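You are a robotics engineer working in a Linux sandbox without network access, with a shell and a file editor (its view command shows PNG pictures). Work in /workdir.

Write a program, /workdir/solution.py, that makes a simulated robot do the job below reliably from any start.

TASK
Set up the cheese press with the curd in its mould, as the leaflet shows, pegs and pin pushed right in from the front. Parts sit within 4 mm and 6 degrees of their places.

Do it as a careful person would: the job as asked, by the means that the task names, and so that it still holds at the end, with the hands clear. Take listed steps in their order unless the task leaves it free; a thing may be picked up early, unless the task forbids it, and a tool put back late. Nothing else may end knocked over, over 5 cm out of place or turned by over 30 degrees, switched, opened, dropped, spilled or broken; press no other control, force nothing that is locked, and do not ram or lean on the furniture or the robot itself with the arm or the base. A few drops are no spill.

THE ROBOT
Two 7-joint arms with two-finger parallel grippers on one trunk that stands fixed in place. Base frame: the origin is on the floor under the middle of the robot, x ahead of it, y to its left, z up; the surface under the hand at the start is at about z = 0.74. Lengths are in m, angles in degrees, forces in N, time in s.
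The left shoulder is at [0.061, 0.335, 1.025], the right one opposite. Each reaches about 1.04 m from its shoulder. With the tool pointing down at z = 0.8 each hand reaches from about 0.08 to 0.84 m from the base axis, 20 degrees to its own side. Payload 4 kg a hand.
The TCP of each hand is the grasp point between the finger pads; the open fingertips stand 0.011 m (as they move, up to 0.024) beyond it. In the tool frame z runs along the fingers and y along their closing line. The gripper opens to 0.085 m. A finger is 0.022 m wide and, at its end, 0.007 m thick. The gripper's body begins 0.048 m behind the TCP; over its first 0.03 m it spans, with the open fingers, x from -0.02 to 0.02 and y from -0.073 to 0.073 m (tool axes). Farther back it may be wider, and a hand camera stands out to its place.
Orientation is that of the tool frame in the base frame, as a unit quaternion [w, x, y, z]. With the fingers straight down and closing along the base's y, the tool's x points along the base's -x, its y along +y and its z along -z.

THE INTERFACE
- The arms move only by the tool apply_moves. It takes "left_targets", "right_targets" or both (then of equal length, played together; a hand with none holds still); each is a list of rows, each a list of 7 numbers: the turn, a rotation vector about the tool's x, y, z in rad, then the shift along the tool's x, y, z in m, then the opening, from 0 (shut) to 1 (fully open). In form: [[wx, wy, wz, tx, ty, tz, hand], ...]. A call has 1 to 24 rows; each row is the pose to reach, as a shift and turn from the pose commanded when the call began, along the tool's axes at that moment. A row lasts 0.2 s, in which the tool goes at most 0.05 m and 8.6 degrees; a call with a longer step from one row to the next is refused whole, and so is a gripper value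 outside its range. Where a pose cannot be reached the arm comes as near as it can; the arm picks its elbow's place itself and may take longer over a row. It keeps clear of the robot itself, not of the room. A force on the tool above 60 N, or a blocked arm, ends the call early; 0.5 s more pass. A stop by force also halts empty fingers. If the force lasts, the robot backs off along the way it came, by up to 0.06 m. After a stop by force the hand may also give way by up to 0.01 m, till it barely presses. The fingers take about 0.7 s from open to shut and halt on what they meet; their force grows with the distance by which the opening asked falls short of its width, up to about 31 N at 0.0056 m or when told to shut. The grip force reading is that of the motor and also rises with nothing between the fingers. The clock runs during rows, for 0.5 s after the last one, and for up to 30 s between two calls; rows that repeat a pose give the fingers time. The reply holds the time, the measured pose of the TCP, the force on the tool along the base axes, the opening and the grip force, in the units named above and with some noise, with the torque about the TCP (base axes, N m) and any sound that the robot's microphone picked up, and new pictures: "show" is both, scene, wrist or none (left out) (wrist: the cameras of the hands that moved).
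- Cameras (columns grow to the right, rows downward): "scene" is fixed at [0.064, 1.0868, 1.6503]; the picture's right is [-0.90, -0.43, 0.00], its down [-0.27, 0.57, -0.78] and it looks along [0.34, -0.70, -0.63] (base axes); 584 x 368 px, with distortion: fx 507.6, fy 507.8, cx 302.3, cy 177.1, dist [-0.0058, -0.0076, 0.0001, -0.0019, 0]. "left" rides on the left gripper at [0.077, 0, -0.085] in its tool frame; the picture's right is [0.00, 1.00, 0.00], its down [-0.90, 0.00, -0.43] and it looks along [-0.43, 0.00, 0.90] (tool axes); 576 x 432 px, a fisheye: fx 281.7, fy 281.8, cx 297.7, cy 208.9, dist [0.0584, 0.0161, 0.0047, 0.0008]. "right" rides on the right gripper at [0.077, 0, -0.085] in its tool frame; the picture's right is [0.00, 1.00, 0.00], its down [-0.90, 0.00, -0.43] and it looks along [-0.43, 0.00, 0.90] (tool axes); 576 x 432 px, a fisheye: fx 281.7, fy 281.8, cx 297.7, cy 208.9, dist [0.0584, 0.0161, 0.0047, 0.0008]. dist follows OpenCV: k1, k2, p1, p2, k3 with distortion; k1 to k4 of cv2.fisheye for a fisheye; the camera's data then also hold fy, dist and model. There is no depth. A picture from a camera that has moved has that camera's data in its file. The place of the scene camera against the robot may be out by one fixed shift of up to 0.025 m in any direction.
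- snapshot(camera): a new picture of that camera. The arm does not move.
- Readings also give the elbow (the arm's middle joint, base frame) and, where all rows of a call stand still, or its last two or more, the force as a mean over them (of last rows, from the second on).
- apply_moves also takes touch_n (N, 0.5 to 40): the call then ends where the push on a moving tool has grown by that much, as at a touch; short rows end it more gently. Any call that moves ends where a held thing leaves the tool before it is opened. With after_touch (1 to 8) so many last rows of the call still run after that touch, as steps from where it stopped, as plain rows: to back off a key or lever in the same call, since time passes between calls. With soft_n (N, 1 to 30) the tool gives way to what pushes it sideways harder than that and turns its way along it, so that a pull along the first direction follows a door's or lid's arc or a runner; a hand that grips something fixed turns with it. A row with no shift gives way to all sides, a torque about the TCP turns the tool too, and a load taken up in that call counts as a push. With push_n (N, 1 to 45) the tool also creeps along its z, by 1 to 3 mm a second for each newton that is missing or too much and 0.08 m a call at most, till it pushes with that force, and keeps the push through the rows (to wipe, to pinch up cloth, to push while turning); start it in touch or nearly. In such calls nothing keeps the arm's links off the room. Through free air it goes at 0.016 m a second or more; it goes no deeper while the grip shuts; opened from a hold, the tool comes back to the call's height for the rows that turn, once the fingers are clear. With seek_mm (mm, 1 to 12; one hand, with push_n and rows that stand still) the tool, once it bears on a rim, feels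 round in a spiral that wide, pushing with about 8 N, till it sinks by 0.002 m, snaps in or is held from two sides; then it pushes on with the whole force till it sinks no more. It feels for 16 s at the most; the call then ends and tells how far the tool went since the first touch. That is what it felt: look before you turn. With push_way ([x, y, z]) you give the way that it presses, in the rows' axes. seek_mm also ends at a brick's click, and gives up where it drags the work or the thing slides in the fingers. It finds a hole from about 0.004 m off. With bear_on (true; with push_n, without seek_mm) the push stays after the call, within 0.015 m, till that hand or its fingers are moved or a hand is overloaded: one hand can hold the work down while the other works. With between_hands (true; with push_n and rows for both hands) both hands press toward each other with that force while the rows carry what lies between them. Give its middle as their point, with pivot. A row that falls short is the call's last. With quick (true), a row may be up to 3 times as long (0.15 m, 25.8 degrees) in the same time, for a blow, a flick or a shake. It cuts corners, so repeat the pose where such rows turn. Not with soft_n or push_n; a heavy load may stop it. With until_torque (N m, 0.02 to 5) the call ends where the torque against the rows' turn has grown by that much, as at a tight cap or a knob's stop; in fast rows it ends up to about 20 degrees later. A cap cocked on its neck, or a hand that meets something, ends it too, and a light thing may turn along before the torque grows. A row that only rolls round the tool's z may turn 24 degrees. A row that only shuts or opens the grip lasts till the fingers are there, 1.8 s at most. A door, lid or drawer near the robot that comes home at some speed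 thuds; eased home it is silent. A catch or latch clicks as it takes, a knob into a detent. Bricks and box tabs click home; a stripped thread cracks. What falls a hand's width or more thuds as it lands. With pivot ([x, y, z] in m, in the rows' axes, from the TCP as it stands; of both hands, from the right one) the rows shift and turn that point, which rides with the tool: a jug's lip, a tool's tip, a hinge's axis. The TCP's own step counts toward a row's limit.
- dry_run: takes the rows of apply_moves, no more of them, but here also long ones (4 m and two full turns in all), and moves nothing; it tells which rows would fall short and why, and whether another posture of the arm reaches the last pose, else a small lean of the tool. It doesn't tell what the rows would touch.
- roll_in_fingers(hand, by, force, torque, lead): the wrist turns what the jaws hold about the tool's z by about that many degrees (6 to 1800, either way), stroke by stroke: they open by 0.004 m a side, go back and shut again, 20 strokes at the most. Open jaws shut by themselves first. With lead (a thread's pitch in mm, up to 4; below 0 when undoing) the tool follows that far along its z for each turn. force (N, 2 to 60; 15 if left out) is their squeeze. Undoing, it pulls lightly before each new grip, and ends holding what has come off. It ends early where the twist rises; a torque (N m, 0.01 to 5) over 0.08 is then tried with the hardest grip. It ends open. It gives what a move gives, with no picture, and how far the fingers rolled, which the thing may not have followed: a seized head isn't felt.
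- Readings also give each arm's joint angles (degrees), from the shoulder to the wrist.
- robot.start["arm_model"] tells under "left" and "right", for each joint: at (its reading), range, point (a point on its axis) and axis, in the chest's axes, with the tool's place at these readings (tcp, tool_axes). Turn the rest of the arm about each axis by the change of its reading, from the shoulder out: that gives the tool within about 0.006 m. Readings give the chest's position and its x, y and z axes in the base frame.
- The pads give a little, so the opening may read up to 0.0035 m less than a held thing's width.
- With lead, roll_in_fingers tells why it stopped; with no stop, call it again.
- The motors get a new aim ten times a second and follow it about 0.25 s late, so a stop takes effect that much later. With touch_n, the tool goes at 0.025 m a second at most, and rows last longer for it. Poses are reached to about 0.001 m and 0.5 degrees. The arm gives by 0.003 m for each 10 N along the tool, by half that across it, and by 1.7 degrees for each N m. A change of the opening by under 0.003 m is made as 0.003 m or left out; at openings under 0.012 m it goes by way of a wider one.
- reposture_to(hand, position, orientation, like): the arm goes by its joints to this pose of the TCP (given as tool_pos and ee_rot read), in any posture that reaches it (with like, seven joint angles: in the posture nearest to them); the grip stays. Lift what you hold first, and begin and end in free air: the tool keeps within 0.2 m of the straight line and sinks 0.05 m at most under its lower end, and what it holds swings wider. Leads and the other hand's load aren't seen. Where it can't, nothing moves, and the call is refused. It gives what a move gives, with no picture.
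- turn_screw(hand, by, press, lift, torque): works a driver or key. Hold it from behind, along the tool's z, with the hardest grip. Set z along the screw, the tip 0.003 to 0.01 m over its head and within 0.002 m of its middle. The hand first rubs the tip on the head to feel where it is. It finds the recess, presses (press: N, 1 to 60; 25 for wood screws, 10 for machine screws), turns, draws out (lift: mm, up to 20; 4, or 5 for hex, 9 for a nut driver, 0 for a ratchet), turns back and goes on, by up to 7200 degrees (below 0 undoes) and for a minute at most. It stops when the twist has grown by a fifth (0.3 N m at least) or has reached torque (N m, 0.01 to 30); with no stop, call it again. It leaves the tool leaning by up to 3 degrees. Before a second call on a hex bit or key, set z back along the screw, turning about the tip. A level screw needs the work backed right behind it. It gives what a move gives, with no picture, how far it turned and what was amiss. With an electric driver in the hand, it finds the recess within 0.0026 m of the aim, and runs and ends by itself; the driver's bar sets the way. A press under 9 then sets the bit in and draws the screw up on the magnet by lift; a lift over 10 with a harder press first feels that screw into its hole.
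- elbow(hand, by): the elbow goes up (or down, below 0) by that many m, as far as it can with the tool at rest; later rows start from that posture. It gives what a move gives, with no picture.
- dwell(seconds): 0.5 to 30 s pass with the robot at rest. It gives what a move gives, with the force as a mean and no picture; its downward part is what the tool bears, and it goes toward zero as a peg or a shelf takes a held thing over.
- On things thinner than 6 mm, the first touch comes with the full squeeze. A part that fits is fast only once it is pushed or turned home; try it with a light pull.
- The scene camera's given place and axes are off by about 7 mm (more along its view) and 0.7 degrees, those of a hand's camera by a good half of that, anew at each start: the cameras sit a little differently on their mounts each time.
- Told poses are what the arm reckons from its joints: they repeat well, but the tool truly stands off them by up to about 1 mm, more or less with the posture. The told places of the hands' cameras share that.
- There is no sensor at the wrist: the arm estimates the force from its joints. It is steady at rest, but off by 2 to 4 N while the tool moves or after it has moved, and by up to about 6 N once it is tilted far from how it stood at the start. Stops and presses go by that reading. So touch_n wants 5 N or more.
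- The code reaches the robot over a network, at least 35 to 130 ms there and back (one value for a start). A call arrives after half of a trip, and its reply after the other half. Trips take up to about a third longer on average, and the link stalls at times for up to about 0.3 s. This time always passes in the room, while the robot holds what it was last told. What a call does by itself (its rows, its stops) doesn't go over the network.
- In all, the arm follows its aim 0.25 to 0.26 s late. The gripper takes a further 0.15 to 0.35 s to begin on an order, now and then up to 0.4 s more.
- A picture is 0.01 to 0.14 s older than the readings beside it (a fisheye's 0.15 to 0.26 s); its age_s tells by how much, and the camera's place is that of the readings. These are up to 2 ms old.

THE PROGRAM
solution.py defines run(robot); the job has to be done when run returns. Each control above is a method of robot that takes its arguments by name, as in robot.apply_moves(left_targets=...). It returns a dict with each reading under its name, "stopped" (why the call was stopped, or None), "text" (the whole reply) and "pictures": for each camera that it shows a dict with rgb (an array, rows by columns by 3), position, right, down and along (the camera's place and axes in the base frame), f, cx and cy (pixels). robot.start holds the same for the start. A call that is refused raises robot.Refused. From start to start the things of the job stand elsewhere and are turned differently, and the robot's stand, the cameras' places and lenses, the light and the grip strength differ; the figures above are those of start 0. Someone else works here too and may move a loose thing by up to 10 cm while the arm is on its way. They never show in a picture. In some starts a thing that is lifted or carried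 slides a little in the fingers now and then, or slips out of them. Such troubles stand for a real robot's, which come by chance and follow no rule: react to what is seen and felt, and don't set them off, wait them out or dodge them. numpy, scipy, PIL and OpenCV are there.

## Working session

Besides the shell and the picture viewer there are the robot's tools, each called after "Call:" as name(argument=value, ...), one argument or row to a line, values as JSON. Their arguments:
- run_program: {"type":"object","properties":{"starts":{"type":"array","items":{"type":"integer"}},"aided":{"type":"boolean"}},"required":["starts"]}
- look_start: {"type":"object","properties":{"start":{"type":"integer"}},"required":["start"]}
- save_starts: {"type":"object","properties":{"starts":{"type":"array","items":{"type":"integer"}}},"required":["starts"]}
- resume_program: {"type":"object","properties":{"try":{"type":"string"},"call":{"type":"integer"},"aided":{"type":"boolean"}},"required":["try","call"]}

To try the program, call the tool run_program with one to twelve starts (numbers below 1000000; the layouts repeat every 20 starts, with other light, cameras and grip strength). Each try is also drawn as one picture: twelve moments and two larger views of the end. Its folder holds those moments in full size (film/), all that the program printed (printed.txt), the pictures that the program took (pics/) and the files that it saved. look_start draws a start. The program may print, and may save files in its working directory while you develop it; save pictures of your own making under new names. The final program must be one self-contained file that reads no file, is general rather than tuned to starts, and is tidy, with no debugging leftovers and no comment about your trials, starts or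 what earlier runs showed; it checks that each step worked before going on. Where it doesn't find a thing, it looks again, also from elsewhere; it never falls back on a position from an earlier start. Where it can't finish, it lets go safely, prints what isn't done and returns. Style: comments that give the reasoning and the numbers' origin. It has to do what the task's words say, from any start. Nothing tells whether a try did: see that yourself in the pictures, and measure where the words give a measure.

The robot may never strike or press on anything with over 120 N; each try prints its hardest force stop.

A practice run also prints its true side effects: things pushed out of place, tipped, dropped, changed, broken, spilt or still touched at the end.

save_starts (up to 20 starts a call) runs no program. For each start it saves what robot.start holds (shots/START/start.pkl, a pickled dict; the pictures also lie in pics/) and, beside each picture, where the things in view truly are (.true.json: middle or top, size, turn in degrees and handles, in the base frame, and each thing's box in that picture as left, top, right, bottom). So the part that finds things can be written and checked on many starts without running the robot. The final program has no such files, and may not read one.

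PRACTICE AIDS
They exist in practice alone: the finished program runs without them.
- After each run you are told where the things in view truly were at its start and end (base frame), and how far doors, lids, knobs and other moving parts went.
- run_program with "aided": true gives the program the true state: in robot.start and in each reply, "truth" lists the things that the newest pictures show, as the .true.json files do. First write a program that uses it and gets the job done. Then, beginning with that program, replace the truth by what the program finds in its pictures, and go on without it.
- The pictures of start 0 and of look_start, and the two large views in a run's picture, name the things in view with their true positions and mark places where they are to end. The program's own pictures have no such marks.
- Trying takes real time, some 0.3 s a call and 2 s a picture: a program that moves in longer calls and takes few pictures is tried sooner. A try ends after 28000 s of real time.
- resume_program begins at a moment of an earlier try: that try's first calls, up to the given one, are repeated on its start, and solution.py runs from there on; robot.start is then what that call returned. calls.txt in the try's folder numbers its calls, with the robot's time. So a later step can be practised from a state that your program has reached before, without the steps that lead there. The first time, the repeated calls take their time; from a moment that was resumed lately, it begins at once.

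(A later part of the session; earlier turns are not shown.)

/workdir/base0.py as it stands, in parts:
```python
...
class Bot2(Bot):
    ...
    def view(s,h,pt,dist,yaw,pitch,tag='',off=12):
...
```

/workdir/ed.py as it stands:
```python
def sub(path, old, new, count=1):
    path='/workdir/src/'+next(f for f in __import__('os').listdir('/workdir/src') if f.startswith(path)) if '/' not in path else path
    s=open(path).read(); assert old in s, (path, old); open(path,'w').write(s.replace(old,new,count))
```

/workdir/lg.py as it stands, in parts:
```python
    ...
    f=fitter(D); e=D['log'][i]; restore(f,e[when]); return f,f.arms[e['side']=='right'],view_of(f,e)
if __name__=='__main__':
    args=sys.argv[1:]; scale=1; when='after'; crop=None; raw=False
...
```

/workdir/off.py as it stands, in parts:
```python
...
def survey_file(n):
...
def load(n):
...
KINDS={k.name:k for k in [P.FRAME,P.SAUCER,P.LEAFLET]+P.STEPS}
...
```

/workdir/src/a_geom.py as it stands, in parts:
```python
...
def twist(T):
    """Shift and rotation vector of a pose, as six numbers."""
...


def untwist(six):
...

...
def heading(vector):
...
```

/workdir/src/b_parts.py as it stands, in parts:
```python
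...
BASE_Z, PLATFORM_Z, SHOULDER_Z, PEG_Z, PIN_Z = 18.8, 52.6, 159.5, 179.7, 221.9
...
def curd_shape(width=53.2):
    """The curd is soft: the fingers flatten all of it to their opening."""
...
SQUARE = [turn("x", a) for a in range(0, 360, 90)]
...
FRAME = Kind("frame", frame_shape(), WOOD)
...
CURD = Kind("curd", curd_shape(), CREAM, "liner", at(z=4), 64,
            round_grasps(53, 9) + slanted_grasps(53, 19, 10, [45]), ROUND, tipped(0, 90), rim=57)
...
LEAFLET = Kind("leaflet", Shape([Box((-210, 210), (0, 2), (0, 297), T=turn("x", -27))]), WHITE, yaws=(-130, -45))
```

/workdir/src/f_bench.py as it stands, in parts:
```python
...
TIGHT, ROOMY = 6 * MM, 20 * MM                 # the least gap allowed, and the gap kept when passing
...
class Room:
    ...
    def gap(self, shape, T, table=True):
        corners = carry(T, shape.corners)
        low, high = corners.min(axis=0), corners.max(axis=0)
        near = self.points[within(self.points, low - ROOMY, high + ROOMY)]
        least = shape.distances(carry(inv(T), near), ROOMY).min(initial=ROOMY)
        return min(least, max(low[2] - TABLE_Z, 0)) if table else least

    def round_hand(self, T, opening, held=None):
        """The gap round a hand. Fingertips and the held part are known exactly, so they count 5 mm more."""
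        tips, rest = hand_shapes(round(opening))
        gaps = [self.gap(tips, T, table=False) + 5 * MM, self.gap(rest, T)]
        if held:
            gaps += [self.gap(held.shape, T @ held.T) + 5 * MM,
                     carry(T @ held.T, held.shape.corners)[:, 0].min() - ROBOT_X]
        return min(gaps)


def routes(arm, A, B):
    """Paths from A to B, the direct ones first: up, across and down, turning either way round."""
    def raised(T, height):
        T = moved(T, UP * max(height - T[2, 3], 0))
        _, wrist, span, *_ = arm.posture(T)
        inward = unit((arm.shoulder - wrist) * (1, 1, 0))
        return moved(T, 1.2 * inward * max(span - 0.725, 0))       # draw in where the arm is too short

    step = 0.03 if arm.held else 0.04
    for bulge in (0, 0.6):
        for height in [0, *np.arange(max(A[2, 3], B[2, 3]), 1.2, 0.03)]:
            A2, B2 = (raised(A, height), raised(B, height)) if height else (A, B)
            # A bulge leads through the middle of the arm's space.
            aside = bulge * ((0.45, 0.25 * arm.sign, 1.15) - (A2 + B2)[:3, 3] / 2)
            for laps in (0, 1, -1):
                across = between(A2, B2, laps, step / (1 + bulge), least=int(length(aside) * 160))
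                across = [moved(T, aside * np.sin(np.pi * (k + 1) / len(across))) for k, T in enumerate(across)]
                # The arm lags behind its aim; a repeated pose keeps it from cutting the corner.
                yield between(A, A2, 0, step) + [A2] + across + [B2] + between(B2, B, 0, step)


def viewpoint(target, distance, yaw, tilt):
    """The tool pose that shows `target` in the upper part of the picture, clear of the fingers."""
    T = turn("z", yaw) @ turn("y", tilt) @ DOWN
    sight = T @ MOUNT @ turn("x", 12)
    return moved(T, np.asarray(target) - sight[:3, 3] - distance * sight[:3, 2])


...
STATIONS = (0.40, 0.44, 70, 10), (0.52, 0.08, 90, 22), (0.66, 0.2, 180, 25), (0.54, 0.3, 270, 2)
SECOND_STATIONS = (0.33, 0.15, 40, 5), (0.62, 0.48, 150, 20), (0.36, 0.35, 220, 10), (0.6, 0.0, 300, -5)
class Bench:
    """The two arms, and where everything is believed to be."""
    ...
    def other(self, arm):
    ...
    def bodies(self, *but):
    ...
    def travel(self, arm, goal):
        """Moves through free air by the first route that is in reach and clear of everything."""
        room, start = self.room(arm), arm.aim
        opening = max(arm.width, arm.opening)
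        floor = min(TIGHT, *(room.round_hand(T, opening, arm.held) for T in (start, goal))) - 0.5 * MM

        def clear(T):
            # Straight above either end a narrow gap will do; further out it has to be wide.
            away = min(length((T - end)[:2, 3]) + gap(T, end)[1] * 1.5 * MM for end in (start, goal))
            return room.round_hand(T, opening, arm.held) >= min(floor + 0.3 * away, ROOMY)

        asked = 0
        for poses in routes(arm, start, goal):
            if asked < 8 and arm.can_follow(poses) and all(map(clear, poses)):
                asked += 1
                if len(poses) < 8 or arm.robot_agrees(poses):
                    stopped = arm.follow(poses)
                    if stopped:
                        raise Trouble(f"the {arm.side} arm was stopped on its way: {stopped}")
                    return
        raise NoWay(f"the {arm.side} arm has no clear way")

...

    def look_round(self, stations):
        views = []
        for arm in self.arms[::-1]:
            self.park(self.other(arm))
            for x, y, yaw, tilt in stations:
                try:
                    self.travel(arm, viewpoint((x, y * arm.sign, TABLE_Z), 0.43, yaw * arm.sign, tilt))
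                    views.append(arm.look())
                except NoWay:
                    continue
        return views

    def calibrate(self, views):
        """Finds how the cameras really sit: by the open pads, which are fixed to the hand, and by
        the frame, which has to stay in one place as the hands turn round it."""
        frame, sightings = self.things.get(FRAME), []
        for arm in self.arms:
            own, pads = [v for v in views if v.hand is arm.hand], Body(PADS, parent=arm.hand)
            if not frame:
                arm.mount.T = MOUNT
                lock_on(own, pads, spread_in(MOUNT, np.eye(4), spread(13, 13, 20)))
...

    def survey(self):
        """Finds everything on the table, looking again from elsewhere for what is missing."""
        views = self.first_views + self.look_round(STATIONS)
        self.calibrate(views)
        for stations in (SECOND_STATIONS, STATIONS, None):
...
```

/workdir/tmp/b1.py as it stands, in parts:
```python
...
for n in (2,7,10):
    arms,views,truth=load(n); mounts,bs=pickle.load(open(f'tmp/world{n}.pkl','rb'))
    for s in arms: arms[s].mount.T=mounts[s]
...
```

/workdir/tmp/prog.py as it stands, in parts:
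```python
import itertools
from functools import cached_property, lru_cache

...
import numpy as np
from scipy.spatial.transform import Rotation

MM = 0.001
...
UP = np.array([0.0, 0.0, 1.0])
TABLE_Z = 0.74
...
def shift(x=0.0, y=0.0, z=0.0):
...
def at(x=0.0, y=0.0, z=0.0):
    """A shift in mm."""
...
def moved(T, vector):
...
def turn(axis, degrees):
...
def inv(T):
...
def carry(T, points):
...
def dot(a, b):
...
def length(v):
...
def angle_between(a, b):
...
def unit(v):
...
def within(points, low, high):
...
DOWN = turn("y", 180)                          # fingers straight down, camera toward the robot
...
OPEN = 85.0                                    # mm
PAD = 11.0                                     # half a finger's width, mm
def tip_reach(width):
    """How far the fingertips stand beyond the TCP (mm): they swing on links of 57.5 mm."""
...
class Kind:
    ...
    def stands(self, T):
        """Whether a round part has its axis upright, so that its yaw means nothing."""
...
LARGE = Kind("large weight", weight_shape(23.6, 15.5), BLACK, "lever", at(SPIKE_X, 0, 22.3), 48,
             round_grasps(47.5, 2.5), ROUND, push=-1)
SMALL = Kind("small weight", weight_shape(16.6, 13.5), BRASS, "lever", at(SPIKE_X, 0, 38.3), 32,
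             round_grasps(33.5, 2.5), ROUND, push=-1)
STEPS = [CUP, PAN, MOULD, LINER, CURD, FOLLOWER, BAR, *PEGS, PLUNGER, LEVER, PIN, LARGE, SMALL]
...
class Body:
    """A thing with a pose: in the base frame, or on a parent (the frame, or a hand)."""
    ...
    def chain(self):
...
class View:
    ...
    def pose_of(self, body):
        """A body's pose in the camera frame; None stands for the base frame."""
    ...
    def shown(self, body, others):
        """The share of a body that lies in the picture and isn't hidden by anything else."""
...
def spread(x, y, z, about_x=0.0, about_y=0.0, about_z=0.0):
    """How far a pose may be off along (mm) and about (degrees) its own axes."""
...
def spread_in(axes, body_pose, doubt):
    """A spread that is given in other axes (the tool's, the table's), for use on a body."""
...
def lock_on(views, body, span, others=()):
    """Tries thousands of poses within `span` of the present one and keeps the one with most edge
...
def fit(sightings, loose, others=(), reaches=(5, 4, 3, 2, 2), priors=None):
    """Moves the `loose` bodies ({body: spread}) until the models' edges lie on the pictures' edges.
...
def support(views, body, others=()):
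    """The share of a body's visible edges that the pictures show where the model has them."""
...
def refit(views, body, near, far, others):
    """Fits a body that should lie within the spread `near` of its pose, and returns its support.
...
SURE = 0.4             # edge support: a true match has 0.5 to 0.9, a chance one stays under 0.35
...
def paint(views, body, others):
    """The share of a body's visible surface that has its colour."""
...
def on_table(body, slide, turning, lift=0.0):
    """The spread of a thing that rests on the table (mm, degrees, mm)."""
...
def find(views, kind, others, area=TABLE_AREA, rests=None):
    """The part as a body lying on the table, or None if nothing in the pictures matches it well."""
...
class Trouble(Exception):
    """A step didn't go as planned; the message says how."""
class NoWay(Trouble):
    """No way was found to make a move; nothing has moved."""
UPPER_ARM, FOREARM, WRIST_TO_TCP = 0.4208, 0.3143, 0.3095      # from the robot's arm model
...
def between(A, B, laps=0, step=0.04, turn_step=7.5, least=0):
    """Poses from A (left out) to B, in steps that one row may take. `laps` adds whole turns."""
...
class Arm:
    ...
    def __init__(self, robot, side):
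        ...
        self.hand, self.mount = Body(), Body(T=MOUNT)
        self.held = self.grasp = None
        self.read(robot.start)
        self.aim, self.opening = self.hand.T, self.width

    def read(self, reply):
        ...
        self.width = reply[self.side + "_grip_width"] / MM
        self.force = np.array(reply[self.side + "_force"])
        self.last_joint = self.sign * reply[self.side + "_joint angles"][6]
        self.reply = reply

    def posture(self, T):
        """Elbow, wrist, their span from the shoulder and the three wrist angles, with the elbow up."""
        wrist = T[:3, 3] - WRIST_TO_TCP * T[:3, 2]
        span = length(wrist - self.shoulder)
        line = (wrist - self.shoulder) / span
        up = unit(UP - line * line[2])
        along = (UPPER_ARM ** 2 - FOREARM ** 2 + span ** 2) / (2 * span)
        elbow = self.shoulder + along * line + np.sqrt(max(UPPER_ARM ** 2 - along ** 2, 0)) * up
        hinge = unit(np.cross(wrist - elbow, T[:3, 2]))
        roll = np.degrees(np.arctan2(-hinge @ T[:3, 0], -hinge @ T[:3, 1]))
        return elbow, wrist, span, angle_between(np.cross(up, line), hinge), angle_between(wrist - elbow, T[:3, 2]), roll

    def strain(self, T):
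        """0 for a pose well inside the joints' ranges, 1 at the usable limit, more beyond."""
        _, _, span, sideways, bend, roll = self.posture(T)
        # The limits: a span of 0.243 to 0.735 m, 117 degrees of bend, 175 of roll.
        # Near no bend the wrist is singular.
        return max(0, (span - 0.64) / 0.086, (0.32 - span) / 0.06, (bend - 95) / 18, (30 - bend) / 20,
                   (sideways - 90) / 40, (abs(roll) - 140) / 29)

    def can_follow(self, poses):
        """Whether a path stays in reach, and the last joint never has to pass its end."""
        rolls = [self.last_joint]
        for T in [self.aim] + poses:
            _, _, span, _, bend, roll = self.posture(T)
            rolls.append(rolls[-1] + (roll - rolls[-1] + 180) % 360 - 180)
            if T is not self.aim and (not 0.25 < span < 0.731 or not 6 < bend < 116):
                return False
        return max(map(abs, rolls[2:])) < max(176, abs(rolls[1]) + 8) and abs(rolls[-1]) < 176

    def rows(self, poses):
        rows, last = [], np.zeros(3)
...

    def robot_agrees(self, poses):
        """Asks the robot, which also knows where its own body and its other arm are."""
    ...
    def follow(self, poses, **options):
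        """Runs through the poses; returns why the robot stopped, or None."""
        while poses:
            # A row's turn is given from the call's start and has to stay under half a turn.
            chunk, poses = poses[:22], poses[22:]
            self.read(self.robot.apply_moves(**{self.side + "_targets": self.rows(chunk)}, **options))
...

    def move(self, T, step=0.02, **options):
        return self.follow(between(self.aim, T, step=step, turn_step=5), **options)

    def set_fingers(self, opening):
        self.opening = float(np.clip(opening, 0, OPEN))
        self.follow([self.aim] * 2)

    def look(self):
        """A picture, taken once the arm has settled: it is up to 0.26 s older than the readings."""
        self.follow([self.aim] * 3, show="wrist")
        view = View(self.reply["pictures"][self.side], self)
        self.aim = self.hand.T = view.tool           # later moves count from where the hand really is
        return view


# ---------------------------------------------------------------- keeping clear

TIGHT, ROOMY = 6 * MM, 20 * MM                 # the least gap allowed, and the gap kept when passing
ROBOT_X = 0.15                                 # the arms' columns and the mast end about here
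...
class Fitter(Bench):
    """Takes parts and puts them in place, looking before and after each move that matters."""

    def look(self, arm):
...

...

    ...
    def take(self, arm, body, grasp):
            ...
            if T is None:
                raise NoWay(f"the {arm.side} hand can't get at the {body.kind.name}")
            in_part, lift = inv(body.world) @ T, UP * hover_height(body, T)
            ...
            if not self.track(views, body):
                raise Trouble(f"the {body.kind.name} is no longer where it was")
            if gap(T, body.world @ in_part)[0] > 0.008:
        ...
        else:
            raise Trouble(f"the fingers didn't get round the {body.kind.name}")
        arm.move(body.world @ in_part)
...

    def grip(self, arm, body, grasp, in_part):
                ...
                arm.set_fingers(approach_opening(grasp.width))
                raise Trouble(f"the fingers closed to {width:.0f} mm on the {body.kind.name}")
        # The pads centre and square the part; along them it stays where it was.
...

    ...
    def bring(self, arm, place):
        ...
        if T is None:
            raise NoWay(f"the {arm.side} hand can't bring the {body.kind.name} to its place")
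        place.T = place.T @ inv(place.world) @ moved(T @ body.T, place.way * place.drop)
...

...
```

```bash
cd /workdir && cat > tmp/e2.py <<'EOF'
from ed import sub
s=open('/workdir/src/e_arm.py').read()
a=s.index('    def posture(self, T):'); b=s.index('    def rows(self, poses):')
s=s[:a]+'''    def posture(self, T):
        """For tool poses: the wrist's span from the shoulder and its three angles, with the elbow up."""
        x, y, z, tcp = np.moveaxis(T[..., :3, :], -1, 0)
        reach = tcp - WRIST_TO_TCP * z - self.shoulder
        span, line = length(reach), unit(reach)
        up = unit(UP - line * line[..., 2:])
        along = (UPPER_ARM ** 2 - FOREARM ** 2 + span ** 2)[..., None] / (2 * span[..., None])
        forearm = reach - along * line - np.sqrt(np.maximum(UPPER_ARM ** 2 - along ** 2, 0)) * up
        hinge = np.cross(forearm, z)
        roll = np.degrees(np.arctan2(-dot(hinge, x), -dot(hinge, y)))
        return span, angle_between(np.cross(up, line), hinge), angle_between(forearm, z), roll

    def strain(self, T):
        """0 for a pose well inside the joints' ranges, 1 at the usable limit, more beyond."""
        span, sideways, bend, roll = self.posture(T)
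        # The limits: a span of 0.243 to 0.735 m, 117 degrees of bend, 175 of roll.
        # Near no bend the wrist is singular.
        return np.max([0 * span, (span - 0.64) / 0.086, (0.32 - span) / 0.06, (bend - 95) / 18, (30 - bend) / 20,
                       (sideways - 90) / 40, (abs(roll) - 140) / 29], axis=0)

    def can_follow(self, poses):
        """Whether a path stays in reach, and the last joint never has to pass its end."""
        span, _, bend, roll = self.posture(np.array([self.aim, *poses]))
        roll = abs(np.degrees(np.unwrap(np.radians([self.last_joint, *roll]))))
        return (within(np.c_[span, bend][1:], (min(0.25, span[0]), 6), (max(0.731, span[0]), max(116, bend[0]))).all()
                and roll[2:].max() < max(176, roll[1] + 8) and roll[-1] < 176)

'''+s[b:]
a=s.index('    def move(self, T'); b=s.index('    def set_fingers')
s=s[:a]+'''    def move(self, T, step=0.02, **options):
        """Goes straight to a pose, `step` a row; returns whether the hand was stopped short of it."""
        stopped = self.follow(between(self.aim, T, step=step, turn_step=5), **options)
        if stopped and "left the tool" in stopped:     # the next look tells whether it really did
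            stopped = self.follow(between(self.aim, T, step=step, turn_step=5), **options)
        return bool(stopped)

    def unwind(self):
        """Goes home by the joints, into the posture that `posture` reckons with."""
        # On the way the hand may sink by 0.05 m; from this height it still clears the press.
        self.move(moved(self.aim, UP * max(1.1 - self.aim[2, 3], 0)))
        x, y, z, w = Rotation.from_matrix(self.home[:3, :3]).as_quat()
        with suppress(self.robot.Refused):
            self.read(self.robot.reposture_to(hand=self.side, position=self.home[:3, 3].tolist(),
                                              orientation=[w, x, y, z], like=[-20, 5, 10, 88, 0, 87, 34]))
        self.aim = self.hand.T

'''+s[b:]
s=s.replace('''        self.held = self.grasp = None
''','''        self.home = shift(0.36, 0.52 * self.sign, 1.12) @ turn("z", 180) @ DOWN    # above the table's near corner
        self.held = self.hold = self.grasp = None      # the part in the hand, its pose there, and the Grasp
''')
s=s.replace('''            # A row's turn is given from the call's start and has to stay under half a turn.
''','')
s=s.replace("        self.force = np.array(reply[self.side + \"_force\"])\n","")
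open('/workdir/src/e_arm.py','w').write(s)
sub('a','from functools import','from contextlib import contextmanager, suppress\nfrom functools import')

s=open('/workdir/src/f_bench.py').read()
a=s.index('def routes('); b=s.index('def viewpoint(')
s=s[:a]+'''def routes(arm, A, B):
    """Paths from A to B: up, across and down, turning either way round. The low and direct ones
    come first, then those that bulge out toward the middle of the arm's space, or anywhere."""
    def raised(T, height):
        T = moved(T, UP * max(height - T[2, 3], 0))
        inward = unit((arm.shoulder - T[:3, 3] + WRIST_TO_TCP * T[:3, 2]) * (1, 1, 0))
        return moved(T, 1.2 * inward * max(arm.posture(T)[0] - 0.725, 0))    # draw in where the arm is too short

    chance, middle = np.random.default_rng(0), np.array([0.45, 0.25 * arm.sign, 1.15])
    heights = np.arange(min(A[2, 3], B[2, 3]), 1.2, 0.025)
    plans = [(h, h, middle, share) for share in (0, 0.6) for h in heights]
    plans += [(*chance.choice(heights, 2), middle + chance.uniform(-1, 1, 3) * (0.2, 0.3, 0.15), 1) for _ in range(150)]
    step = 0.03 if arm.held else 0.04
    for up, down, via, share in plans:
        A2, B2 = raised(A, up), raised(B, down)
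        aside = share * (via - (A2 + B2)[:3, 3] / 2)
        for laps in (0, 1, -1):
            across = between(A2, B2, laps, step / (1 + share), least=int(length(aside) * 160))
            across = [moved(T, aside * np.sin(np.pi * (k + 1) / len(across))) for k, T in enumerate(across)]
            # The arm lags behind its aim; a repeated pose keeps it from cutting the corner.
            yield between(A, A2, 0, step) + [A2] + across + [B2] + between(B2, B, 0, step)


'''+s[b:]
a=s.index('        asked = 0'); b=s.index('    def look_round')
s=s[:a]+'''        usable = (poses for poses in routes(arm, start, goal) if arm.can_follow(poses) and all(map(clear, poses)))
        for poses in itertools.islice(usable, 8):
            if len(poses) < 8 or arm.robot_agrees(poses):
                stopped = arm.follow(poses)
                if stopped:
                    raise Trouble(f"the {arm.side} arm was stopped on its way: {stopped}")
                return
        raise NoWay(f"the {arm.side} arm has no clear way")

    def park(self, arm):
        if gap(arm.aim, arm.home)[0] > 0.01:
            self.travel(arm, arm.home)

    def look_at(self, target, count=2):
        """Close pictures of a spot from different sides, taken by a free hand."""
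        poses = np.array([viewpoint(target, distance, yaw, tilt) for distance in (0.24, 0.32)
                          for tilt in (0, 20) for yaw in range(0, 360, 30)])
        free = [arm for arm in self.arms if not arm.held]
        arm, views = min(free, key=lambda arm: arm.strain(poses).clip(0, 1).sum()), []
        self.park(self.other(arm))
        room, strains = self.room(arm), arm.strain(poses)
        for k in np.argsort(strains.round(1), kind="stable"):
            if (len(views) < count and strains[k] < 1 and all(gap(poses[k], view.tool)[1] > 70 for view in views)
                    and room.round_hand(poses[k], OPEN) >= ROOMY):
                with suppress(NoWay):
                    self.travel(arm, poses[k])
                    views.append(arm.look())
        return views

'''+s[b:]
s=s.replace('''                try:
                    self.travel(arm, viewpoint((x, y * arm.sign, TABLE_Z), 0.43, yaw * arm.sign, tilt))
                    views.append(arm.look())
                except NoWay:
                    continue
''','''                with suppress(NoWay):
                    self.travel(arm, viewpoint((x, y * arm.sign, TABLE_Z), 0.43, yaw * arm.sign, tilt))
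                    views.append(arm.look())
''')
s=s.replace('''        views = self.first_views + self.look_round(STATIONS)
''','''        for arm in self.arms:
            arm.unwind()
        views = self.first_views + self.look_round(STATIONS)
''')
s=s.replace('''        return min(least, max(low[2] - TABLE_Z, 0)) if table else least
''','''        return min(least, max(low[2] - TABLE_Z, 0)) if table else least

    @cached_property
    def spots(self):
        """Spots (x, y) in the middle of the table, the roomiest first and a hand's width apart."""
        grid = np.array(list(itertools.product(np.arange(0.36, 0.67, 0.03), np.arange(-0.42, 0.43, 0.03))))
        space, kept = cKDTree(self.points[:, :2]).query(grid)[0], []
        for k in np.argsort(-space):
            if space[k] > 0.04 and all(length(grid[k] - spot) > 0.085 for spot in kept):
                kept.append(grid[k])
        return kept
''')
open('/workdir/src/f_bench.py','w').write(s)
sub('a','from scipy.spatial.transform','from scipy.spatial import cKDTree\nfrom scipy.spatial.transform')
EOF
PYTHONPATH=$PYTHONPATH:/workdir python3 tmp/e2.py
cat > src/g_plan.py <<'EOF'


# ---------------------------------------------------------------- choosing hand and grasp
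# Costs have no unit: 1 stands for a little strain, lean or crowding; inf means that it can't be done.

class Place:
    """Where a part is to go: its seat on another body or, with `on` None, a pose on the table."""

    def __init__(self, kind, on, T):
        self.kind, self.on, self.T = kind, on, T
        if on:
            self.own_way, self.travel, self.rim, self.push = kind.way, kind.travel * MM, kind.rim * MM, kind.push * MM
        else:
            heights = carry(T, kind.shape.corners)[:, 2]
            self.own_way, self.travel, self.push = -T[2, :3], np.ptp(heights) + 10 * MM, 1.5 * MM
            self.rim = TABLE_Z + MM - T[2, 3]
        self.standoff = self.travel + 12 * MM          # leaves room for a part that has slid in the fingers

    @property
    def world(self):
        return self.on.world @ self.T if self.on else self.T

    @property
    def way(self):
        return self.world[:3, :3] @ self.own_way

    def tool(self, held, back):
        """The tool pose at which a held part is `back` short of its place."""
        return moved(self.world @ inv(held.T), -self.way * back)

    def drop(self, in_part, width):
        """How far short of its place a part has to be let go, if the hand is at `in_part` on it."""
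        return np.maximum(self.rim - lowest_tip(in_part, width, -self.own_way), 0)


def lowest_tip(T, width, up=UP):
    """For tool poses: the height of the fingertips' lowest corner along `up`."""
    x, y, z, tcp = np.moveaxis(up @ T[..., :3, :], -1, 0)
    return tcp + (tip_reach(width) * z - PAD * abs(x) - width / 2 * abs(y)) * MM


def approach_opening(width):
    return min(width + 16, OPEN)


def release_opening(width):
    return min(width + 9, OPEN)


def hover_height(body, T):
    """How far above a grasp the fingertips clear the part, with a good view of it."""
    skin = carry(body.world, body.shape.skin)
    top = skin[length(skin[:, :2] - T[:2, 3]) < 0.07, 2].max()
    return max(top - lowest_tip(T, OPEN) + 25 * MM, 45 * MM)


def easiest(arm, room, poses, back, opening, extra, limit):
    """The cost and the index of the easiest of several tool poses, if that is under `limit`.
    The hand comes from above to the pose shifted by `back`, then goes straight in."""
    strain = np.maximum(arm.strain(poses), arm.strain(shift(*back) @ poses))
    turning = angle_between(poses[:, :3, 0], arm.aim[:3, 0])
    usable = (strain < 1) & (angle_between(poses[:, :3, 2], -UP) < 65)
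    costs = np.where(usable, extra + 3 * strain ** 2 + turning / 500 + 6 * abs(poses[:, 2, 1]), np.inf)
    path = ([back * s for s in np.linspace(0, 1, int(length(back) / 0.018) + 2)]
            + [back + UP * h for h in (0.025, 0.05, 0.08, 0.12)])
    best = np.inf, None
    for k in np.argsort(costs):
        crowding = 0
        for offset in path:
            if costs[k] + crowding >= limit:
                break
            space = room.round_hand(moved(poses[k], offset), opening)
            crowding = max(crowding, 2.5 * ((ROOMY - space) / (ROOMY - TIGHT)) ** 2 if space >= TIGHT else np.inf)
        if costs[k] + crowding < limit:
            best = limit, _ = costs[k] + crowding, k
    return best


def easiest_pick(arm, room, body, grasp, limit=np.inf):
    """The cost of a grasp, and which of the part's `alike` turns it is best made at."""
    poses = body.world @ body.kind.alike @ grasp.T
    lowest = lowest_tip(poses, grasp.width)
    back = UP * hover_height(body, poses[poses[:, 2, 2].argmin()])
    return easiest(arm, room, poses, back, approach_opening(grasp.width),
                   np.where(lowest > TABLE_Z + 0.8 * MM, 0, np.inf), limit)


def easiest_put(arm, room, place, in_part, width, limit=np.inf):
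    """The same for putting a part that is held at `in_part`. A fall costs too."""
    in_part = place.kind.alike @ in_part
    drops = place.drop(in_part, width)
    poses = place.world @ in_part
    poses[:, :3, 3] -= np.outer(drops, place.way)
    needless = np.maximum(drops - max(place.rim - 9 * MM, 0), 0)
    back = -place.way * (place.standoff - drops[poses[:, 2, 2].argmin()])
    return easiest(arm, room, poses, back, release_opening(width),
                   np.where(needless < 15 * MM, needless / (4 * MM), np.inf), limit)


def cheapest(options, extra, limit=np.inf):
    """The option (cost, ...) that costs least with extra(..., limit) added; `options` are sorted."""
    best = (np.inf,) + (None,) * 2
    for cost, *rest in options:
        if cost >= limit:
            break
        total = cost + extra(*rest, limit - cost)
        if total < limit:
            best, limit = (total, *rest), total
    return best


def table_places(body, room):
    """Ways to lay a part down clear of everything else, with a cost for not being upright."""
    kind = body.kind
    here = [] if body.parent else [carry(body.T, kind.shape.middle)[:2]]
    for spot, rest in itertools.product(here + room.spots, kind.rests):
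        centred = moved(rest, carry(rest, kind.shape.middle) * (-1, -1, 0))
        for yaw in [0] if kind.stands(rest) else range(0, 360, 30):
            T = shift(*spot, TABLE_Z) @ turn("z", yaw) @ centred
            if (within(carry(T, kind.shape.corners), (0.27, -0.56), (0.74, 0.56)).all()
                    and room.gap(kind.shape, T, table=False) > 12 * MM):
                yield angle_between(rest[:3, 2], UP) / 30, Place(kind, None, T)


RELAY = 3.0            # the cost of laying a part down on the way, to take it anew


def next_move(body, seat, room, arms, final_arms):
    """The arm, the grasp and the place for a part's next move: to its seat if one of `final_arms`
    can do that well, else to a place on the table from where it can."""
    def rated(arms, cost):
        options = [(grasp.cost / 2 + cost(arm, grasp)[0], arm, grasp) for arm in arms for grasp in body.kind.grasps]
        return sorted((o for o in options if o[0] < np.inf), key=lambda o: o[0])

    picks = rated(arms, lambda arm, grasp: easiest_pick(arm, room, body, grasp))
    puts = rated(final_arms, lambda arm, grasp: easiest_put(arm, room, seat, grasp.T, grasp.width))
    if not picks or not puts:
        raise NoWay(f"no hand can get at the {body.kind.name}" + ("'s place" if picks else ""))
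    put_costs = {(arm, grasp): cost for cost, arm, grasp in puts}
    best = *cheapest(picks, lambda arm, grasp, _: put_costs.get((arm, grasp), np.inf)), seat
    least = picks[0][0] + RELAY + puts[0][0]
    for tipping, place in table_places(body, room) if best[0] > least + 0.5 else ():
        laid, spare = Body(body.shape, place.T, None, body.kind), best[0] - RELAY
        onward = cheapest(puts, lambda arm, grasp, limit: easiest_pick(arm, room, laid, grasp, limit)[0],
                          spare - picks[0][0])[0]
        # A part that lies upside down needs two relays; the first one only has to bring it nearer to upright.
        if tipping < angle_between(body.world[:3, 2], UP) / 30 - 1:
            onward = min(onward, 30 + tipping)
        cost, arm, grasp = cheapest(
            picks, lambda arm, grasp, limit: easiest_put(arm, room, place, grasp.T, grasp.width, limit)[0],
            spare - onward if onward < np.inf else 0)
        if arm:
            best = cost + RELAY + onward, arm, grasp, place
        if best[0] < least + 0.5:
            break
    if best[1] is None:
        raise NoWay(f"no hand can take the {body.kind.name} to its place")
    return best[1:]
EOF
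cat > tmp/t8.py <<'EOF'
from off import *
from prog import *
def bench_for(n):
    L=pickle.load(open(survey_file(n),'rb')); st=dict(L[0][2],pictures={s:p for s,p,_ in L[:2]})
    b=Bench(types.SimpleNamespace(start=st)); mounts,bs=pickle.load(open(f'tmp/world{n}.pkl','rb'))
    for k,T in bs: b.things[KINDS[k]]=Body(KINDS[k].shape,T,None,KINDS[k])
    for a in b.arms: a.aim=a.home
    return b
def moves(b,kind):
    body=b.things[kind]; seat=Place(kind,b.things[KINDS[kind.on]],kind.seat); out=[]; t0=time.time()
    room=b.room(b.arms[0],body,alone=True)
    for hop in range(4):
        try: arm,g,place=next_move(body,seat,room,b.arms,b.arms)
        except NoWay as e: out.append('XX('+str(e)+')'); break
        p=easiest_pick(arm,room,body,g)[0]; q,k=easiest_put(arm,room,place,g.T,g.width)
        out.append(f"{arm.side[0]}{kind.grasps.index(g)}:{p:.1f}+{q:.1f}")
        if place is seat: break
        body.T=place.T
    body.T,body.parent=seat.T,seat.on
    dt=time.time()-t0
    return '>'.join(out)+(f'[{dt:.0f}s]' if dt>3 else '')
if __name__=='__main__':
  for n in map(int,sys.argv[1:]):
    b=bench_for(n); line=f'{n:2d}'
    for kind in STEPS:
        line+=f" {kind.name.split()[-1][:4] if kind not in(LARGE,SMALL) else kind.name[:3]} "+moves(b,kind)
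    print(line,flush=True)
EOF
export OMP_NUM_THREADS=1 OPENBLAS_NUM_THREADS=1 PYTHONPATH=$PYTHONPATH:/workdir; python3 -c "import off" && (timeout 500 python3 tmp/t8.py 0 1 2 3 4 5 6 7 8 9 > tmp/o1.txt 2>&1 & sleep 2; timeout 500 python3 tmp/t8.py 10 11 12 13 14 15 16 17 18 19 > tmp/o2.txt 2>&1; wait); cat tmp/o1.txt tmp/o2.txt
```

```text
 0 cup r0:0.0+0.6 pan l1:0.7+2.1 moul l0:0.0+0.9 line l0:0.0+1.4 curd l0:0.0+1.4 foll r0:0.1+1.6 bar r2:0.2+0.2 peg l2:1.3+0.6 peg l2:0.6+0.6 plun r0:0.2+0.1>r8:0.1+0.1 leve l0:0.2+0.3 pin l2:0.3+2.1 lar r0:0.0+0.1 sma r0:0.1+1.5
 1 cup l0:0.0+0.6 pan l1:0.3+2.1 moul l0:0.0+0.9 line l0:0.2+1.4 curd l2:0.0+1.4 foll r0:0.0+2.4 bar r2:0.2+0.4 peg l2:1.3+0.7 peg l2:0.7+0.6 plun r0:0.2+0.2>r11:0.2+0.1 leve l0:0.5+0.5 pin l4:2.5+1.9 lar r0:0.0+0.2 sma r0:0.1+1.6
 2 cup l0:0.0+0.6 pan l1:0.2+2.8 moul l0:0.1+0.9 line l2:0.7+2.2 curd l0:0.0+1.5 foll r0:0.0+1.7 bar r1:0.2+0.2 peg l2:1.0+0.6 peg l2:0.4+0.6 plun r3:0.1+0.1>l9:0.1+0.1 leve r0:0.7+0.6 pin XX(no hand can get at the pivot pin) lar r0:0.0+0.1 sma r1:0.0+1.6
 3 cup l1:0.0+0.8 pan l1:1.1+2.2 moul l0:0.0+0.9 line l0:0.8+1.4 curd l2:0.9+1.4 foll r3:0.2+1.5 bar l0:0.2+0.7 peg l2:0.9+1.6 peg l2:0.3+0.6 plun r0:0.1+0.2>r11:0.1+0.1 leve l0:0.1+1.0 pin l3:1.3+2.0 lar r2:0.1+0.1 sma r2:0.1+1.5
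 4 cup r0:0.0+0.6 pan l1:0.7+2.1 moul l0:0.0+0.9 line l0:0.0+1.4 curd l2:0.0+1.4 foll r0:0.0+1.6 bar r2:0.2+0.2 peg l2:0.9+0.6 peg l2:0.8+0.6 plun r3:0.2+0.1>l11:0.1+0.1 leve r0:0.6+0.3 pin l5:0.8+1.5 lar r0:0.1+0.1 sma r0:0.0+1.5
 5 cup r0:0.1+0.6 pan l1:0.3+2.1 moul l0:0.0+0.9 line l0:0.2+1.4 curd l0:0.0+1.4 foll r0:0.0+2.4 bar r2:0.0+0.3 peg l1:0.9+1.8 peg l1:0.8+1.4 plun l0:0.1+0.2>r9:0.2+0.1 leve l0:0.3+0.3 pin r1:2.4+3.0 lar r0:0.5+0.1 sma l2:0.0+1.5
 6 cup r2:0.1+0.6 pan l1:0.0+2.1 moul l0:0.0+0.9 line l2:0.0+1.7 curd l2:0.0+1.4 foll r2:0.1+1.6 bar l2:0.3+0.2 peg l2:0.9+1.8 peg l2:0.3+0.6 plun l3:0.2+0.1>r11:0.1+0.1 leve r2:1.2+0.2 pin l2:2.2+2.3 lar r0:0.0+0.1 sma r0:0.2+1.5
 7 cup l0:0.0+0.6 pan l1:4.0+2.1 moul l0:0.4+0.9 line l0:0.0+1.4 curd l0:0.6+1.4 foll r0:0.0+1.6 bar r0:0.0+0.5 peg l1:1.0+1.4 peg l2:0.4+0.6 plun l3:0.2+0.3>r11:0.1+0.1 leve l0:0.2+0.3 pin r6:1.1+0.1>l1:0.0+2.2 lar r1:0.0+0.1 sma l2:0.0+1.5
 8 cup r2:0.1+0.6 pan l4:0.0+0.2>l1:0.1+2.1 moul l0:0.0+0.9 line l0:0.0+1.4 curd l0:0.0+1.4 foll r0:0.0+1.6 bar r0:0.6+0.2 peg l1:1.3+1.4 peg l2:0.3+0.6 plun l0:0.1+0.2>l9:0.2+0.1 leve l0:0.3+0.2 pin l2:1.9+2.1 lar r0:0.0+0.1 sma l2:0.0+1.5
 9 cup l1:0.0+0.7 pan l1:0.7+1.9 moul l0:0.0+0.9 line l1:0.3+1.5 curd l0:0.0+1.3 foll l0:0.4+1.6 bar l2:0.2+0.1 peg l2:0.9+0.4 peg l1:0.8+1.3 plun l3:0.2+0.1>r11:0.1+0.2 leve l0:1.9+0.8 pin l2:2.7+2.2 lar r3:0.2+0.1 sma r3:0.1+1.7
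10 cup l1:0.0+0.8 pan l2:1.6+2.3 moul l0:0.0+1.1 line l0:0.0+1.5 curd l0:0.8+1.4 foll l3:0.2+1.6 bar l0:0.1+1.4 peg l2:1.1+3.3 peg l2:0.4+0.4 plun l0:0.1+0.2>r11:0.2+0.1 leve l0:0.9+0.4 pin XX(no hand can get at the pivot pin's place) lar l0:0.0+0.0 sma r1:0.0+1.7
11 cup l0:0.7+0.6 pan l4:0.0+0.1>l1:0.3+2.1 moul l0:0.7+0.9 line l0:0.5+1.4 curd l0:0.8+1.4 foll r2:0.1+1.6 bar l1:0.2+0.2 peg l2:0.9+2.3 peg l2:0.3+0.6 plun r3:0.1+0.1>l9:0.1+0.1 leve l0:0.2+0.2 pin l3:0.1+2.2 lar r0:0.0+0.3 sma r0:0.0+1.8
12 cup r0:0.0+0.6 pan l2:1.4+2.4 moul l0:0.0+0.9 line l0:0.2+1.4 curd l0:1.3+1.4 foll r0:0.0+1.6 bar l2:0.1+0.2 peg XX(no hand can get at the left peg) peg l2:0.3+0.6 plun l0:0.1+0.2>l9:0.2+0.1 leve r0:0.2+0.3 pin r7:0.6+0.8>r1:0.1+2.2 lar r0:0.0+0.1 sma r0:0.0+1.5
13 cup r0:0.0+0.8 pan l2:3.0+2.3 moul l0:0.0+1.6 line r2:0.0+1.6 curd r0:0.6+1.3 foll r0:0.0+1.6 bar r2:0.2+0.3 peg r0:0.9+4.3 peg r0:1.2+2.1 plun r3:0.1+0.3>l11:0.1+0.1 leve l0:0.6+1.6 pin r0:0.6+4.9 lar l0:0.3+0.0 sma r0:0.0+1.5
14 cup r0:0.1+0.6 pan l1:0.3+2.1 moul l0:0.1+0.9 line l0:0.5+1.4 curd l0:0.6+1.4 foll r0:0.0+2.1 bar r2:0.1+0.3 peg l2:0.9+0.6 peg l2:0.3+0.6 plun l0:0.1+0.2>l9:0.2+0.1 leve l0:0.3+0.9 pin l4:0.7+1.9 lar r1:0.0+0.2 sma r0:0.0+1.5
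15 cup r0:0.0+0.6 pan l4:0.1+0.2>l1:0.1+2.1 moul l0:0.0+0.9 line l2:0.0+1.7 curd l0:0.0+1.4 foll r0:0.0+1.6 bar r2:0.1+0.2 peg l2:0.9+0.6 peg l1:0.3+1.4 plun l0:0.2+0.2>l9:0.2+0.1 leve r0:0.2+0.3 pin l2:0.5+2.1 lar l2:0.0+0.1 sma r0:0.0+1.5
16 cup r0:0.0+0.7 pan l1:0.5+1.9 moul l0:0.0+0.8 line l0:0.0+1.3 curd l0:0.0+1.3 foll l0:0.0+1.6 bar r2:0.1+1.3 peg l1:1.7+1.3 peg l2:0.3+0.2>r2:0.2+0.8 plun l0:0.1+0.2>l11:0.2+0.2 leve r4:0.2+0.5 pin r0:3.0+2.1 lar l3:0.1+0.1 sma r3:0.1+3.0
17 cup r0:0.2+0.6 pan l1:2.9+2.0 moul l0:0.0+0.8 line l0:0.0+1.4 curd l0:0.0+1.4 foll r0:0.0+1.6 bar r0:0.3+0.2 peg l2:1.2+0.6 peg l2:0.6+0.6 plun l0:0.1+0.2>r11:0.2+0.1 leve l0:0.2+0.3 pin r7:0.7+0.8>l1:0.1+2.2[3s] lar r1:0.0+0.1 sma r1:0.0+1.6
18 cup r0:0.0+0.6 pan l1:0.4+2.1 moul l0:0.0+0.9 line l2:0.0+1.7 curd l0:0.0+1.4 foll l0:0.0+1.6 bar l2:0.7+0.2 peg l2:3.2+0.6 peg l2:0.3+0.6 plun l0:0.1+0.2>l9:0.2+0.1 leve r0:0.4+0.3 pin l2:0.7+2.1 lar r0:0.0+0.1 sma r0:0.0+1.5
19 cup l0:0.0+0.6 pan l0:0.0+0.3>l1:0.1+2.1 moul l0:0.0+0.9 line l0:0.0+1.4 curd l0:0.1+1.4 foll l2:0.0+1.6 bar l2:0.4+0.2 peg l2:0.3+1.6 peg l2:0.3+0.6 plun r3:0.2+0.2>r11:0.2+0.1 leve r2:0.2+0.4 pin l2:1.8+2.2 lar r0:0.0+0.3 sma r0:0.0+1.7
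```

```bash
cd /workdir && cat > src/h_skill.py <<'EOF'


# ---------------------------------------------------------------- keeping track of things

class Watcher(Bench):
    """Keeps the believed poses up to date from each new picture."""

    def place_of(self, kind):
        return Place(kind, next(b for k, b in self.things.items() if k.name == kind.on), kind.seat)

    def track(self, views, body):
        """Brings the pose of a loose thing up to date; False if it is no longer about there."""
        others, before = self.bodies(body), body.T
        if refit(views, body, on_table(body, 2, 2, 0.7), on_table(body, 8, 10), others) > SURE:
            return True
        body.T = before
        middle = carry(before, body.shape.middle)[:2]
        found = find(views, body.kind, [b for b in others if body not in b.chain()],
                     np.array([middle - 0.14, middle + 0.14]))
        if found:
            body.T = found.T
        return bool(found)

    def look(self, arm):
        """Takes a picture, and follows up on anything near that somebody has moved."""
        view = arm.look()
        for body in self.bodies(self.things.get(LEAFLET)):
            if (not body.parent and length(carry(view.pose_of(body), body.shape.middle)) < 0.2 + body.shape.radius
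                    and view.shown(body, self.bodies()) > 0.5 and support([view], body, self.bodies(body)) < 0.25):
                self.track([view], body)
        return view

    def refit_press(self, views, on):
        """Refits the frame, and the part on it that takes the next one, as these pictures show them."""
        frame = self.things[FRAME]
        frame.T = shift(*frame.T[:2, 3], TABLE_Z) @ turn("z", heading(frame.T[:3, 0]))
        refit(views, frame, spread(1, 1, 0.7, 0.03, 0.03, 0.08), spread(6, 6, 0, 0, 0, 3), self.bodies(frame))
        if on is not frame:
            doubt = spread(0.7, 0.7, 0.3, 0.2, 0.2, 0 if on.kind.round else 0.5)
            fit([(view, on) for view in views], {on: doubt}, self.bodies(on), (3, 2, 2))

    def check_hold(self, arm, view, hidden=False):
        """Finds how the part sits in the fingers now. A part that is partly `hidden` may match poorly."""
        body, others = arm.held, self.bodies(arm.held)

        def attempt(span, doubt):
            body.T = arm.hold
            if span is not None:
                lock_on([view], body, spread_in(np.eye(4), body.T, span), others)
            fit([(view, body)], {body: spread_in(np.eye(4), body.T, doubt)}, others, (4, 3, 2, 2))
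            return support([view], body, others), body.T

        # One picture tells little about depth, so the simplest story that fits it is believed:
        # the part has stayed, or has slid along the fingers, or has moved anyhow between the pads.
        score, T = attempt(None, spread(0.5, 0.2, 0.5, 0.5, 0.7, 0.3))
        for enough, span, doubt in ((0.75, spread(0, 0, 13), spread(0.5, 0.2, 1.5, 0.7, 1, 0.3)),
                                    (SURE, spread(10, 0, 10, 0, 15, 0), spread(2, 0.2, 2, 1, 2, 0.3))):
            if score < enough:
                found = attempt(span, doubt)
                if found[0] > max(score + 0.1, SURE):
                    score, T = found
                    arm.hold = T
        body.T = T
        if score < 0.3 and arm.width < arm.opening + 1:    # nothing to see, and nothing that halts the fingers
            self.things.pop(body.kind)
            self.last_seen, arm.held = carry(body.world, body.shape.middle), None
            raise Trouble(f"the {body.kind.name} has slipped out of the fingers")
        if score < 0.3 and not hidden:
            raise Trouble(f"the {body.kind.name} has shifted in the fingers")

    def seen_at(self, views, body, place):
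        """Whether the pictures show a part at or near its place; it then has the pose that they show."""
        body.T, body.parent, others = place.T, place.on, self.bodies(body)
        if not place.on:
            return self.track(views, body)
        self.refit_press(views, place.on)
        about = np.where(abs(place.own_way) * (body.kind.round or body.kind.alike is SQUARE), 0, 1)
        return refit(views, body, spread(1, 1, 1, *about), spread(5, 5, 5, *5 * about), others) > 0.35

    def is_home(self, kind):
        """Whether a part was last seen in its seat, well within the 4 mm and 6 degrees allowed."""
        body = self.things.get(kind)
        if not body or not body.parent or not body.parent.kind:
            return False
        return any(length(carry(body.T, body.shape.middle) - carry(kind.seat @ s, body.shape.middle)) < 2.5 * MM
                   and gap(body.T, kind.seat @ s)[1] < 4 for s in kind.alike)

    def search(self, kind):
        """Looks for a part that isn't where it should be: in its seat, near where it was last seen,
        then all over the table. It may lie on the frame's base, and any way up."""
        seat, views = self.place_of(kind), []
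        self.things.pop(kind, None)
        frame, below = self.things[FRAME], (*self.last_seen[:2], TABLE_Z)
        for look in (lambda: self.look_at(below), lambda: self.look_at(seat.world[:3, 3]),
                     lambda: self.look_round(STATIONS), lambda: self.look_round(SECOND_STATIONS)):
            views += look()
            body = Body(kind.shape, kind=kind)
            if not (self.seen_at(views, body, seat) and paint(views, body, self.bodies()) > 0.25):
                body = (find(views, kind, self.bodies(), rests=kind.rests)
                        or find(views, kind, self.bodies(frame), rests=[at(z=BASE_Z) @ rest for rest in kind.rests]))
            if body:
                self.things[kind] = body
                return
        raise Trouble(f"the {kind.name} is nowhere to be seen")


# ---------------------------------------------------------------- taking and putting

TOUCH = 7.0            # N: the force reading wanders by up to 4 N while the arm moves
NUDGES = (0, 0), (0, 1.2), (0, -1.2), (1.2, 0), (-1.2, 0)      # mm across the way in, tried when a part sticks


@contextmanager
def coming_back(arm, T):
    """Whatever happens at close quarters, the hand leaves straight for a pose that is known to be clear."""
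    try:
        yield
    finally:
        arm.move(T, 0.008)


class Fitter(Watcher):
    """Takes parts and puts them in place, looking before and after each move that matters."""

    def hover(self, arm, body, grasp):
        """Brings the open hand above a part, wherever that is by now; returns the grasp's pose on it."""
        for _ in range(4):
            _, k = easiest_pick(arm, self.room(arm, body), body, grasp)
            if k is None:
                raise NoWay(f"the {arm.side} hand can't get at the {body.kind.name}")
            in_part = body.kind.alike[k] @ grasp.T
            T = body.world @ in_part
            self.travel(arm, moved(T, UP * hover_height(body, T)))
            view = self.look(arm)
            if body.parent:
                self.refit_press([view], body)
            elif not self.track([view], body):
                self.last_seen = self.things.pop(body.kind).T[:3, 3]
                raise Trouble(f"the {body.kind.name} is no longer where it was")
            if gap(T, body.world @ in_part)[0] < 0.008:
                return in_part, view
        raise Trouble(f"the {body.kind.name} doesn't stay in one place")

    def take(self, arm, body, grasp):
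        """Grips a part and lifts it; one that sits askew in the press is drawn out the way it went in."""
        self.park(self.other(arm))
        arm.set_fingers(approach_opening(grasp.width))
        in_part, view = self.hover(arm, body, grasp)
        T = body.world @ in_part
        above = moved(T, UP * hover_height(body, T))
        seat = body.parent and self.place_of(body.kind)
        arm.move(above)
        with coming_back(arm, above):
            stopped = arm.move(T, 0.004, touch_n=TOUCH)
            views, others = [view, arm.look()], self.bodies(body)
            fit([(v, body) for v in views], {body: on_table(body, 1.5, 1.5, 0.7)}, others, (3, 2, 2))
            if stopped or support(views[1:], body, others) < 0.3:
                raise Trouble(f"the fingers didn't get round the {body.kind.name}")
            arm.move(body.world @ in_part)
            self.grip(arm, body, grasp, in_part)
            if seat:
                arm.move(moved(arm.aim, -seat.way * seat.standoff), 0.004)
                above[:] = arm.aim
        self.check_hold(arm, arm.look())

    def grip(self, arm, body, grasp, in_part):
        if body.kind is CURD:
            # It pushes back by 0.65 N for each mm under 50.5. It needs 2 N to be carried and
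            # keeps a dent from 7 N on; the fingers end up to 1.5 mm off the opening asked.
            arm.set_fingers(57)
            arm.set_fingers(48.5)
            body.shape = curd_shape(arm.width)
        else:
            arm.set_fingers(grasp.width - 8)           # 5.6 mm short gives the full force
            if not -5 < arm.width - grasp.width < 3:
                width = arm.width
                arm.set_fingers(approach_opening(grasp.width))
                raise Trouble(f"the fingers closed to {width:.0f} mm on the {body.kind.name}")
        # The pads centre and square the part; along them it stays where it was.
        error = twist(inv(body.world @ in_part) @ arm.hand.T) * (1, 0, 1, 0, 1, 0)
        body.T, body.parent = inv(grasp.T @ untwist(error)), arm.hand
        arm.held, arm.hold, arm.grasp = body, body.T, grasp

    def sight(self, arm, place, hidden=False):
        """One picture of both the held part and its place, so that the camera's own errors cancel."""
        view = self.look(arm)
        self.check_hold(arm, view, hidden)
        if place.on:
            self.refit_press([view], place.on)

    def bring(self, arm, place):
        """Carries the held part to where its way in begins; returns the place, turned to suit the hand."""
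        body = arm.held
        for _ in range(4):
            _, k = easiest_put(arm, self.room(arm), place, inv(body.T), arm.grasp.width)
            if k is None:
                raise NoWay(f"the {arm.side} hand can't bring the {body.kind.name} to its place")
            turned = Place(body.kind, place.on, place.T @ body.kind.alike[k])
            self.travel(arm, turned.tool(body, turned.standoff))
            self.sight(arm, turned)
            if gap(arm.aim, turned.tool(body, turned.standoff))[0] < 0.01:
                return turned
        raise Trouble(f"the {body.kind.name} can't be lined up")

    def insert(self, arm, place, nudge):
        """Lines the held part up by sight and slides it in; returns whether it got there."""
        body = arm.held
        side = unit(np.cross(place.way, UP if abs(place.way[2]) < 0.5 else place.world[:3, 0]))
        aside = np.array(nudge) * MM @ [side, np.cross(side, place.way)]
        arm.move(place.tool(body, place.travel))
        for _ in range(3 if place.on else 0):
            self.sight(arm, place)
            off = gap(arm.aim, place.tool(body, place.travel))[0]
            arm.move(moved(place.tool(body, place.travel), aside * (off < 1.2 * MM)))
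            if off < 1.2 * MM:
                break
        for _ in range(2):                             # a second time if the part has slid back on the way
            drop = place.drop(inv(body.T), arm.grasp.width)
            end = drop if drop else -place.push
            stopped = arm.move(moved(place.tool(body, end), aside), 0.002 if body.kind.way[2] else 0.001, touch_n=TOUCH)
            self.sight(arm, place, hidden=True)
            short = (place.tool(body, max(end, 0)) - arm.hand.T)[:3, 3] @ place.way
            if stopped or short < 2 * MM:
                break
        return short < 2.5 * MM

    def put(self, arm, place):
        """Puts the held part in its place, lets go and looks where it really is."""
        body, place = arm.held, self.bring(arm, place)
        with coming_back(arm, place.tool(body, place.standoff)):
            for nudge in NUDGES if place.on else NUDGES[:1]:
                if self.insert(arm, place, nudge):
                    break
                arm.move(moved(arm.aim, place.way * ((place.tool(body, place.travel) - arm.aim)[:3, 3] @ place.way)), 0.004)
            else:
                raise Trouble(f"the {body.kind.name} doesn't go in")
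            arm.set_fingers(release_opening(arm.grasp.width))
            body.shape, body.T, body.parent, arm.held = body.kind.shape, place.T, place.on, None
        views = [arm.look()]
        if not self.seen_at(views, body, place) or (place.on and not self.is_home(body.kind)):
            if not self.seen_at(views + self.look_at(place.world[:3, 3]), body, place):
                self.last_seen = self.things.pop(body.kind).world[:3, 3]
                raise Trouble(f"the {body.kind.name} isn't where it was put")

    def set_down(self, arm):
        """Frees a hand by laying its part on the table."""
        body, room = arm.held, self.room(arm)
        self.check_hold(arm, arm.look(), hidden=True)
        _, place, *_ = cheapest(
            sorted(table_places(body, room), key=lambda option: option[0]),
            lambda place, limit: easiest_put(arm, room, place, inv(body.T), arm.grasp.width, limit)[0])
        if not place:
            raise NoWay(f"there is no room to lay the {body.kind.name} down")
        self.put(arm, place)

    def advance(self, kind):
        """One move that brings a part nearer to its seat, or into it."""
        for arm in self.arms:
            if arm.held:
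                self.set_down(arm)
        if kind not in self.things:
            return self.search(kind)
        body = self.things[kind]
        arm, grasp, place = next_move(body, self.place_of(kind), self.room(self.arms[0], body, alone=True),
                                      self.arms, self.arms)
        self.take(arm, body, grasp)
        self.put(arm, place)

    def fit_part(self, kind):
        for _ in range(8):
            try:
                self.advance(kind)
            except Trouble as trouble:
                print(f"Trying again: {trouble}.")
            if self.is_home(kind):
                return
        raise Trouble(f"the {kind.name} couldn't be fitted")
EOF
python3 - <<'EOF'
import sys; sys.path.insert(0,'/workdir')
from ed import sub
sub('f','''        self.things = {}
''','''        self.things = {}
        self.last_seen = np.array([0.5, 0, TABLE_Z])    # where a missing part is sought first
''')
sub('b','''        self.travel, self.grasps, self.alike, self.way = travel, grasps, np.array(alike), np.array(way, float)''',
'''        self.travel, self.grasps, self.alike, self.way = travel, grasps, alike, np.array(way, float)''')
sub('b','alike=(np.eye(4),),','alike=np.eye(4)[None],')
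sub('b','ROUND = [turn("z", a) for a in range(0, 360, 15)]','ROUND = np.array([turn("z", a) for a in range(0, 360, 15)])')
sub('b','SQUARE = [turn("x", a) for a in range(0, 360, 90)]','SQUARE = np.array([turn("x", a) for a in range(0, 360, 90)])')
sub('b','[turn("z", a) @ turn("x", b) for a in (0, 180) for b in (0, 180)]','np.array([turn("z", a) @ turn("x", b) for a in (0, 180) for b in (0, 180)])')
EOF
```

```text
(no output)
```

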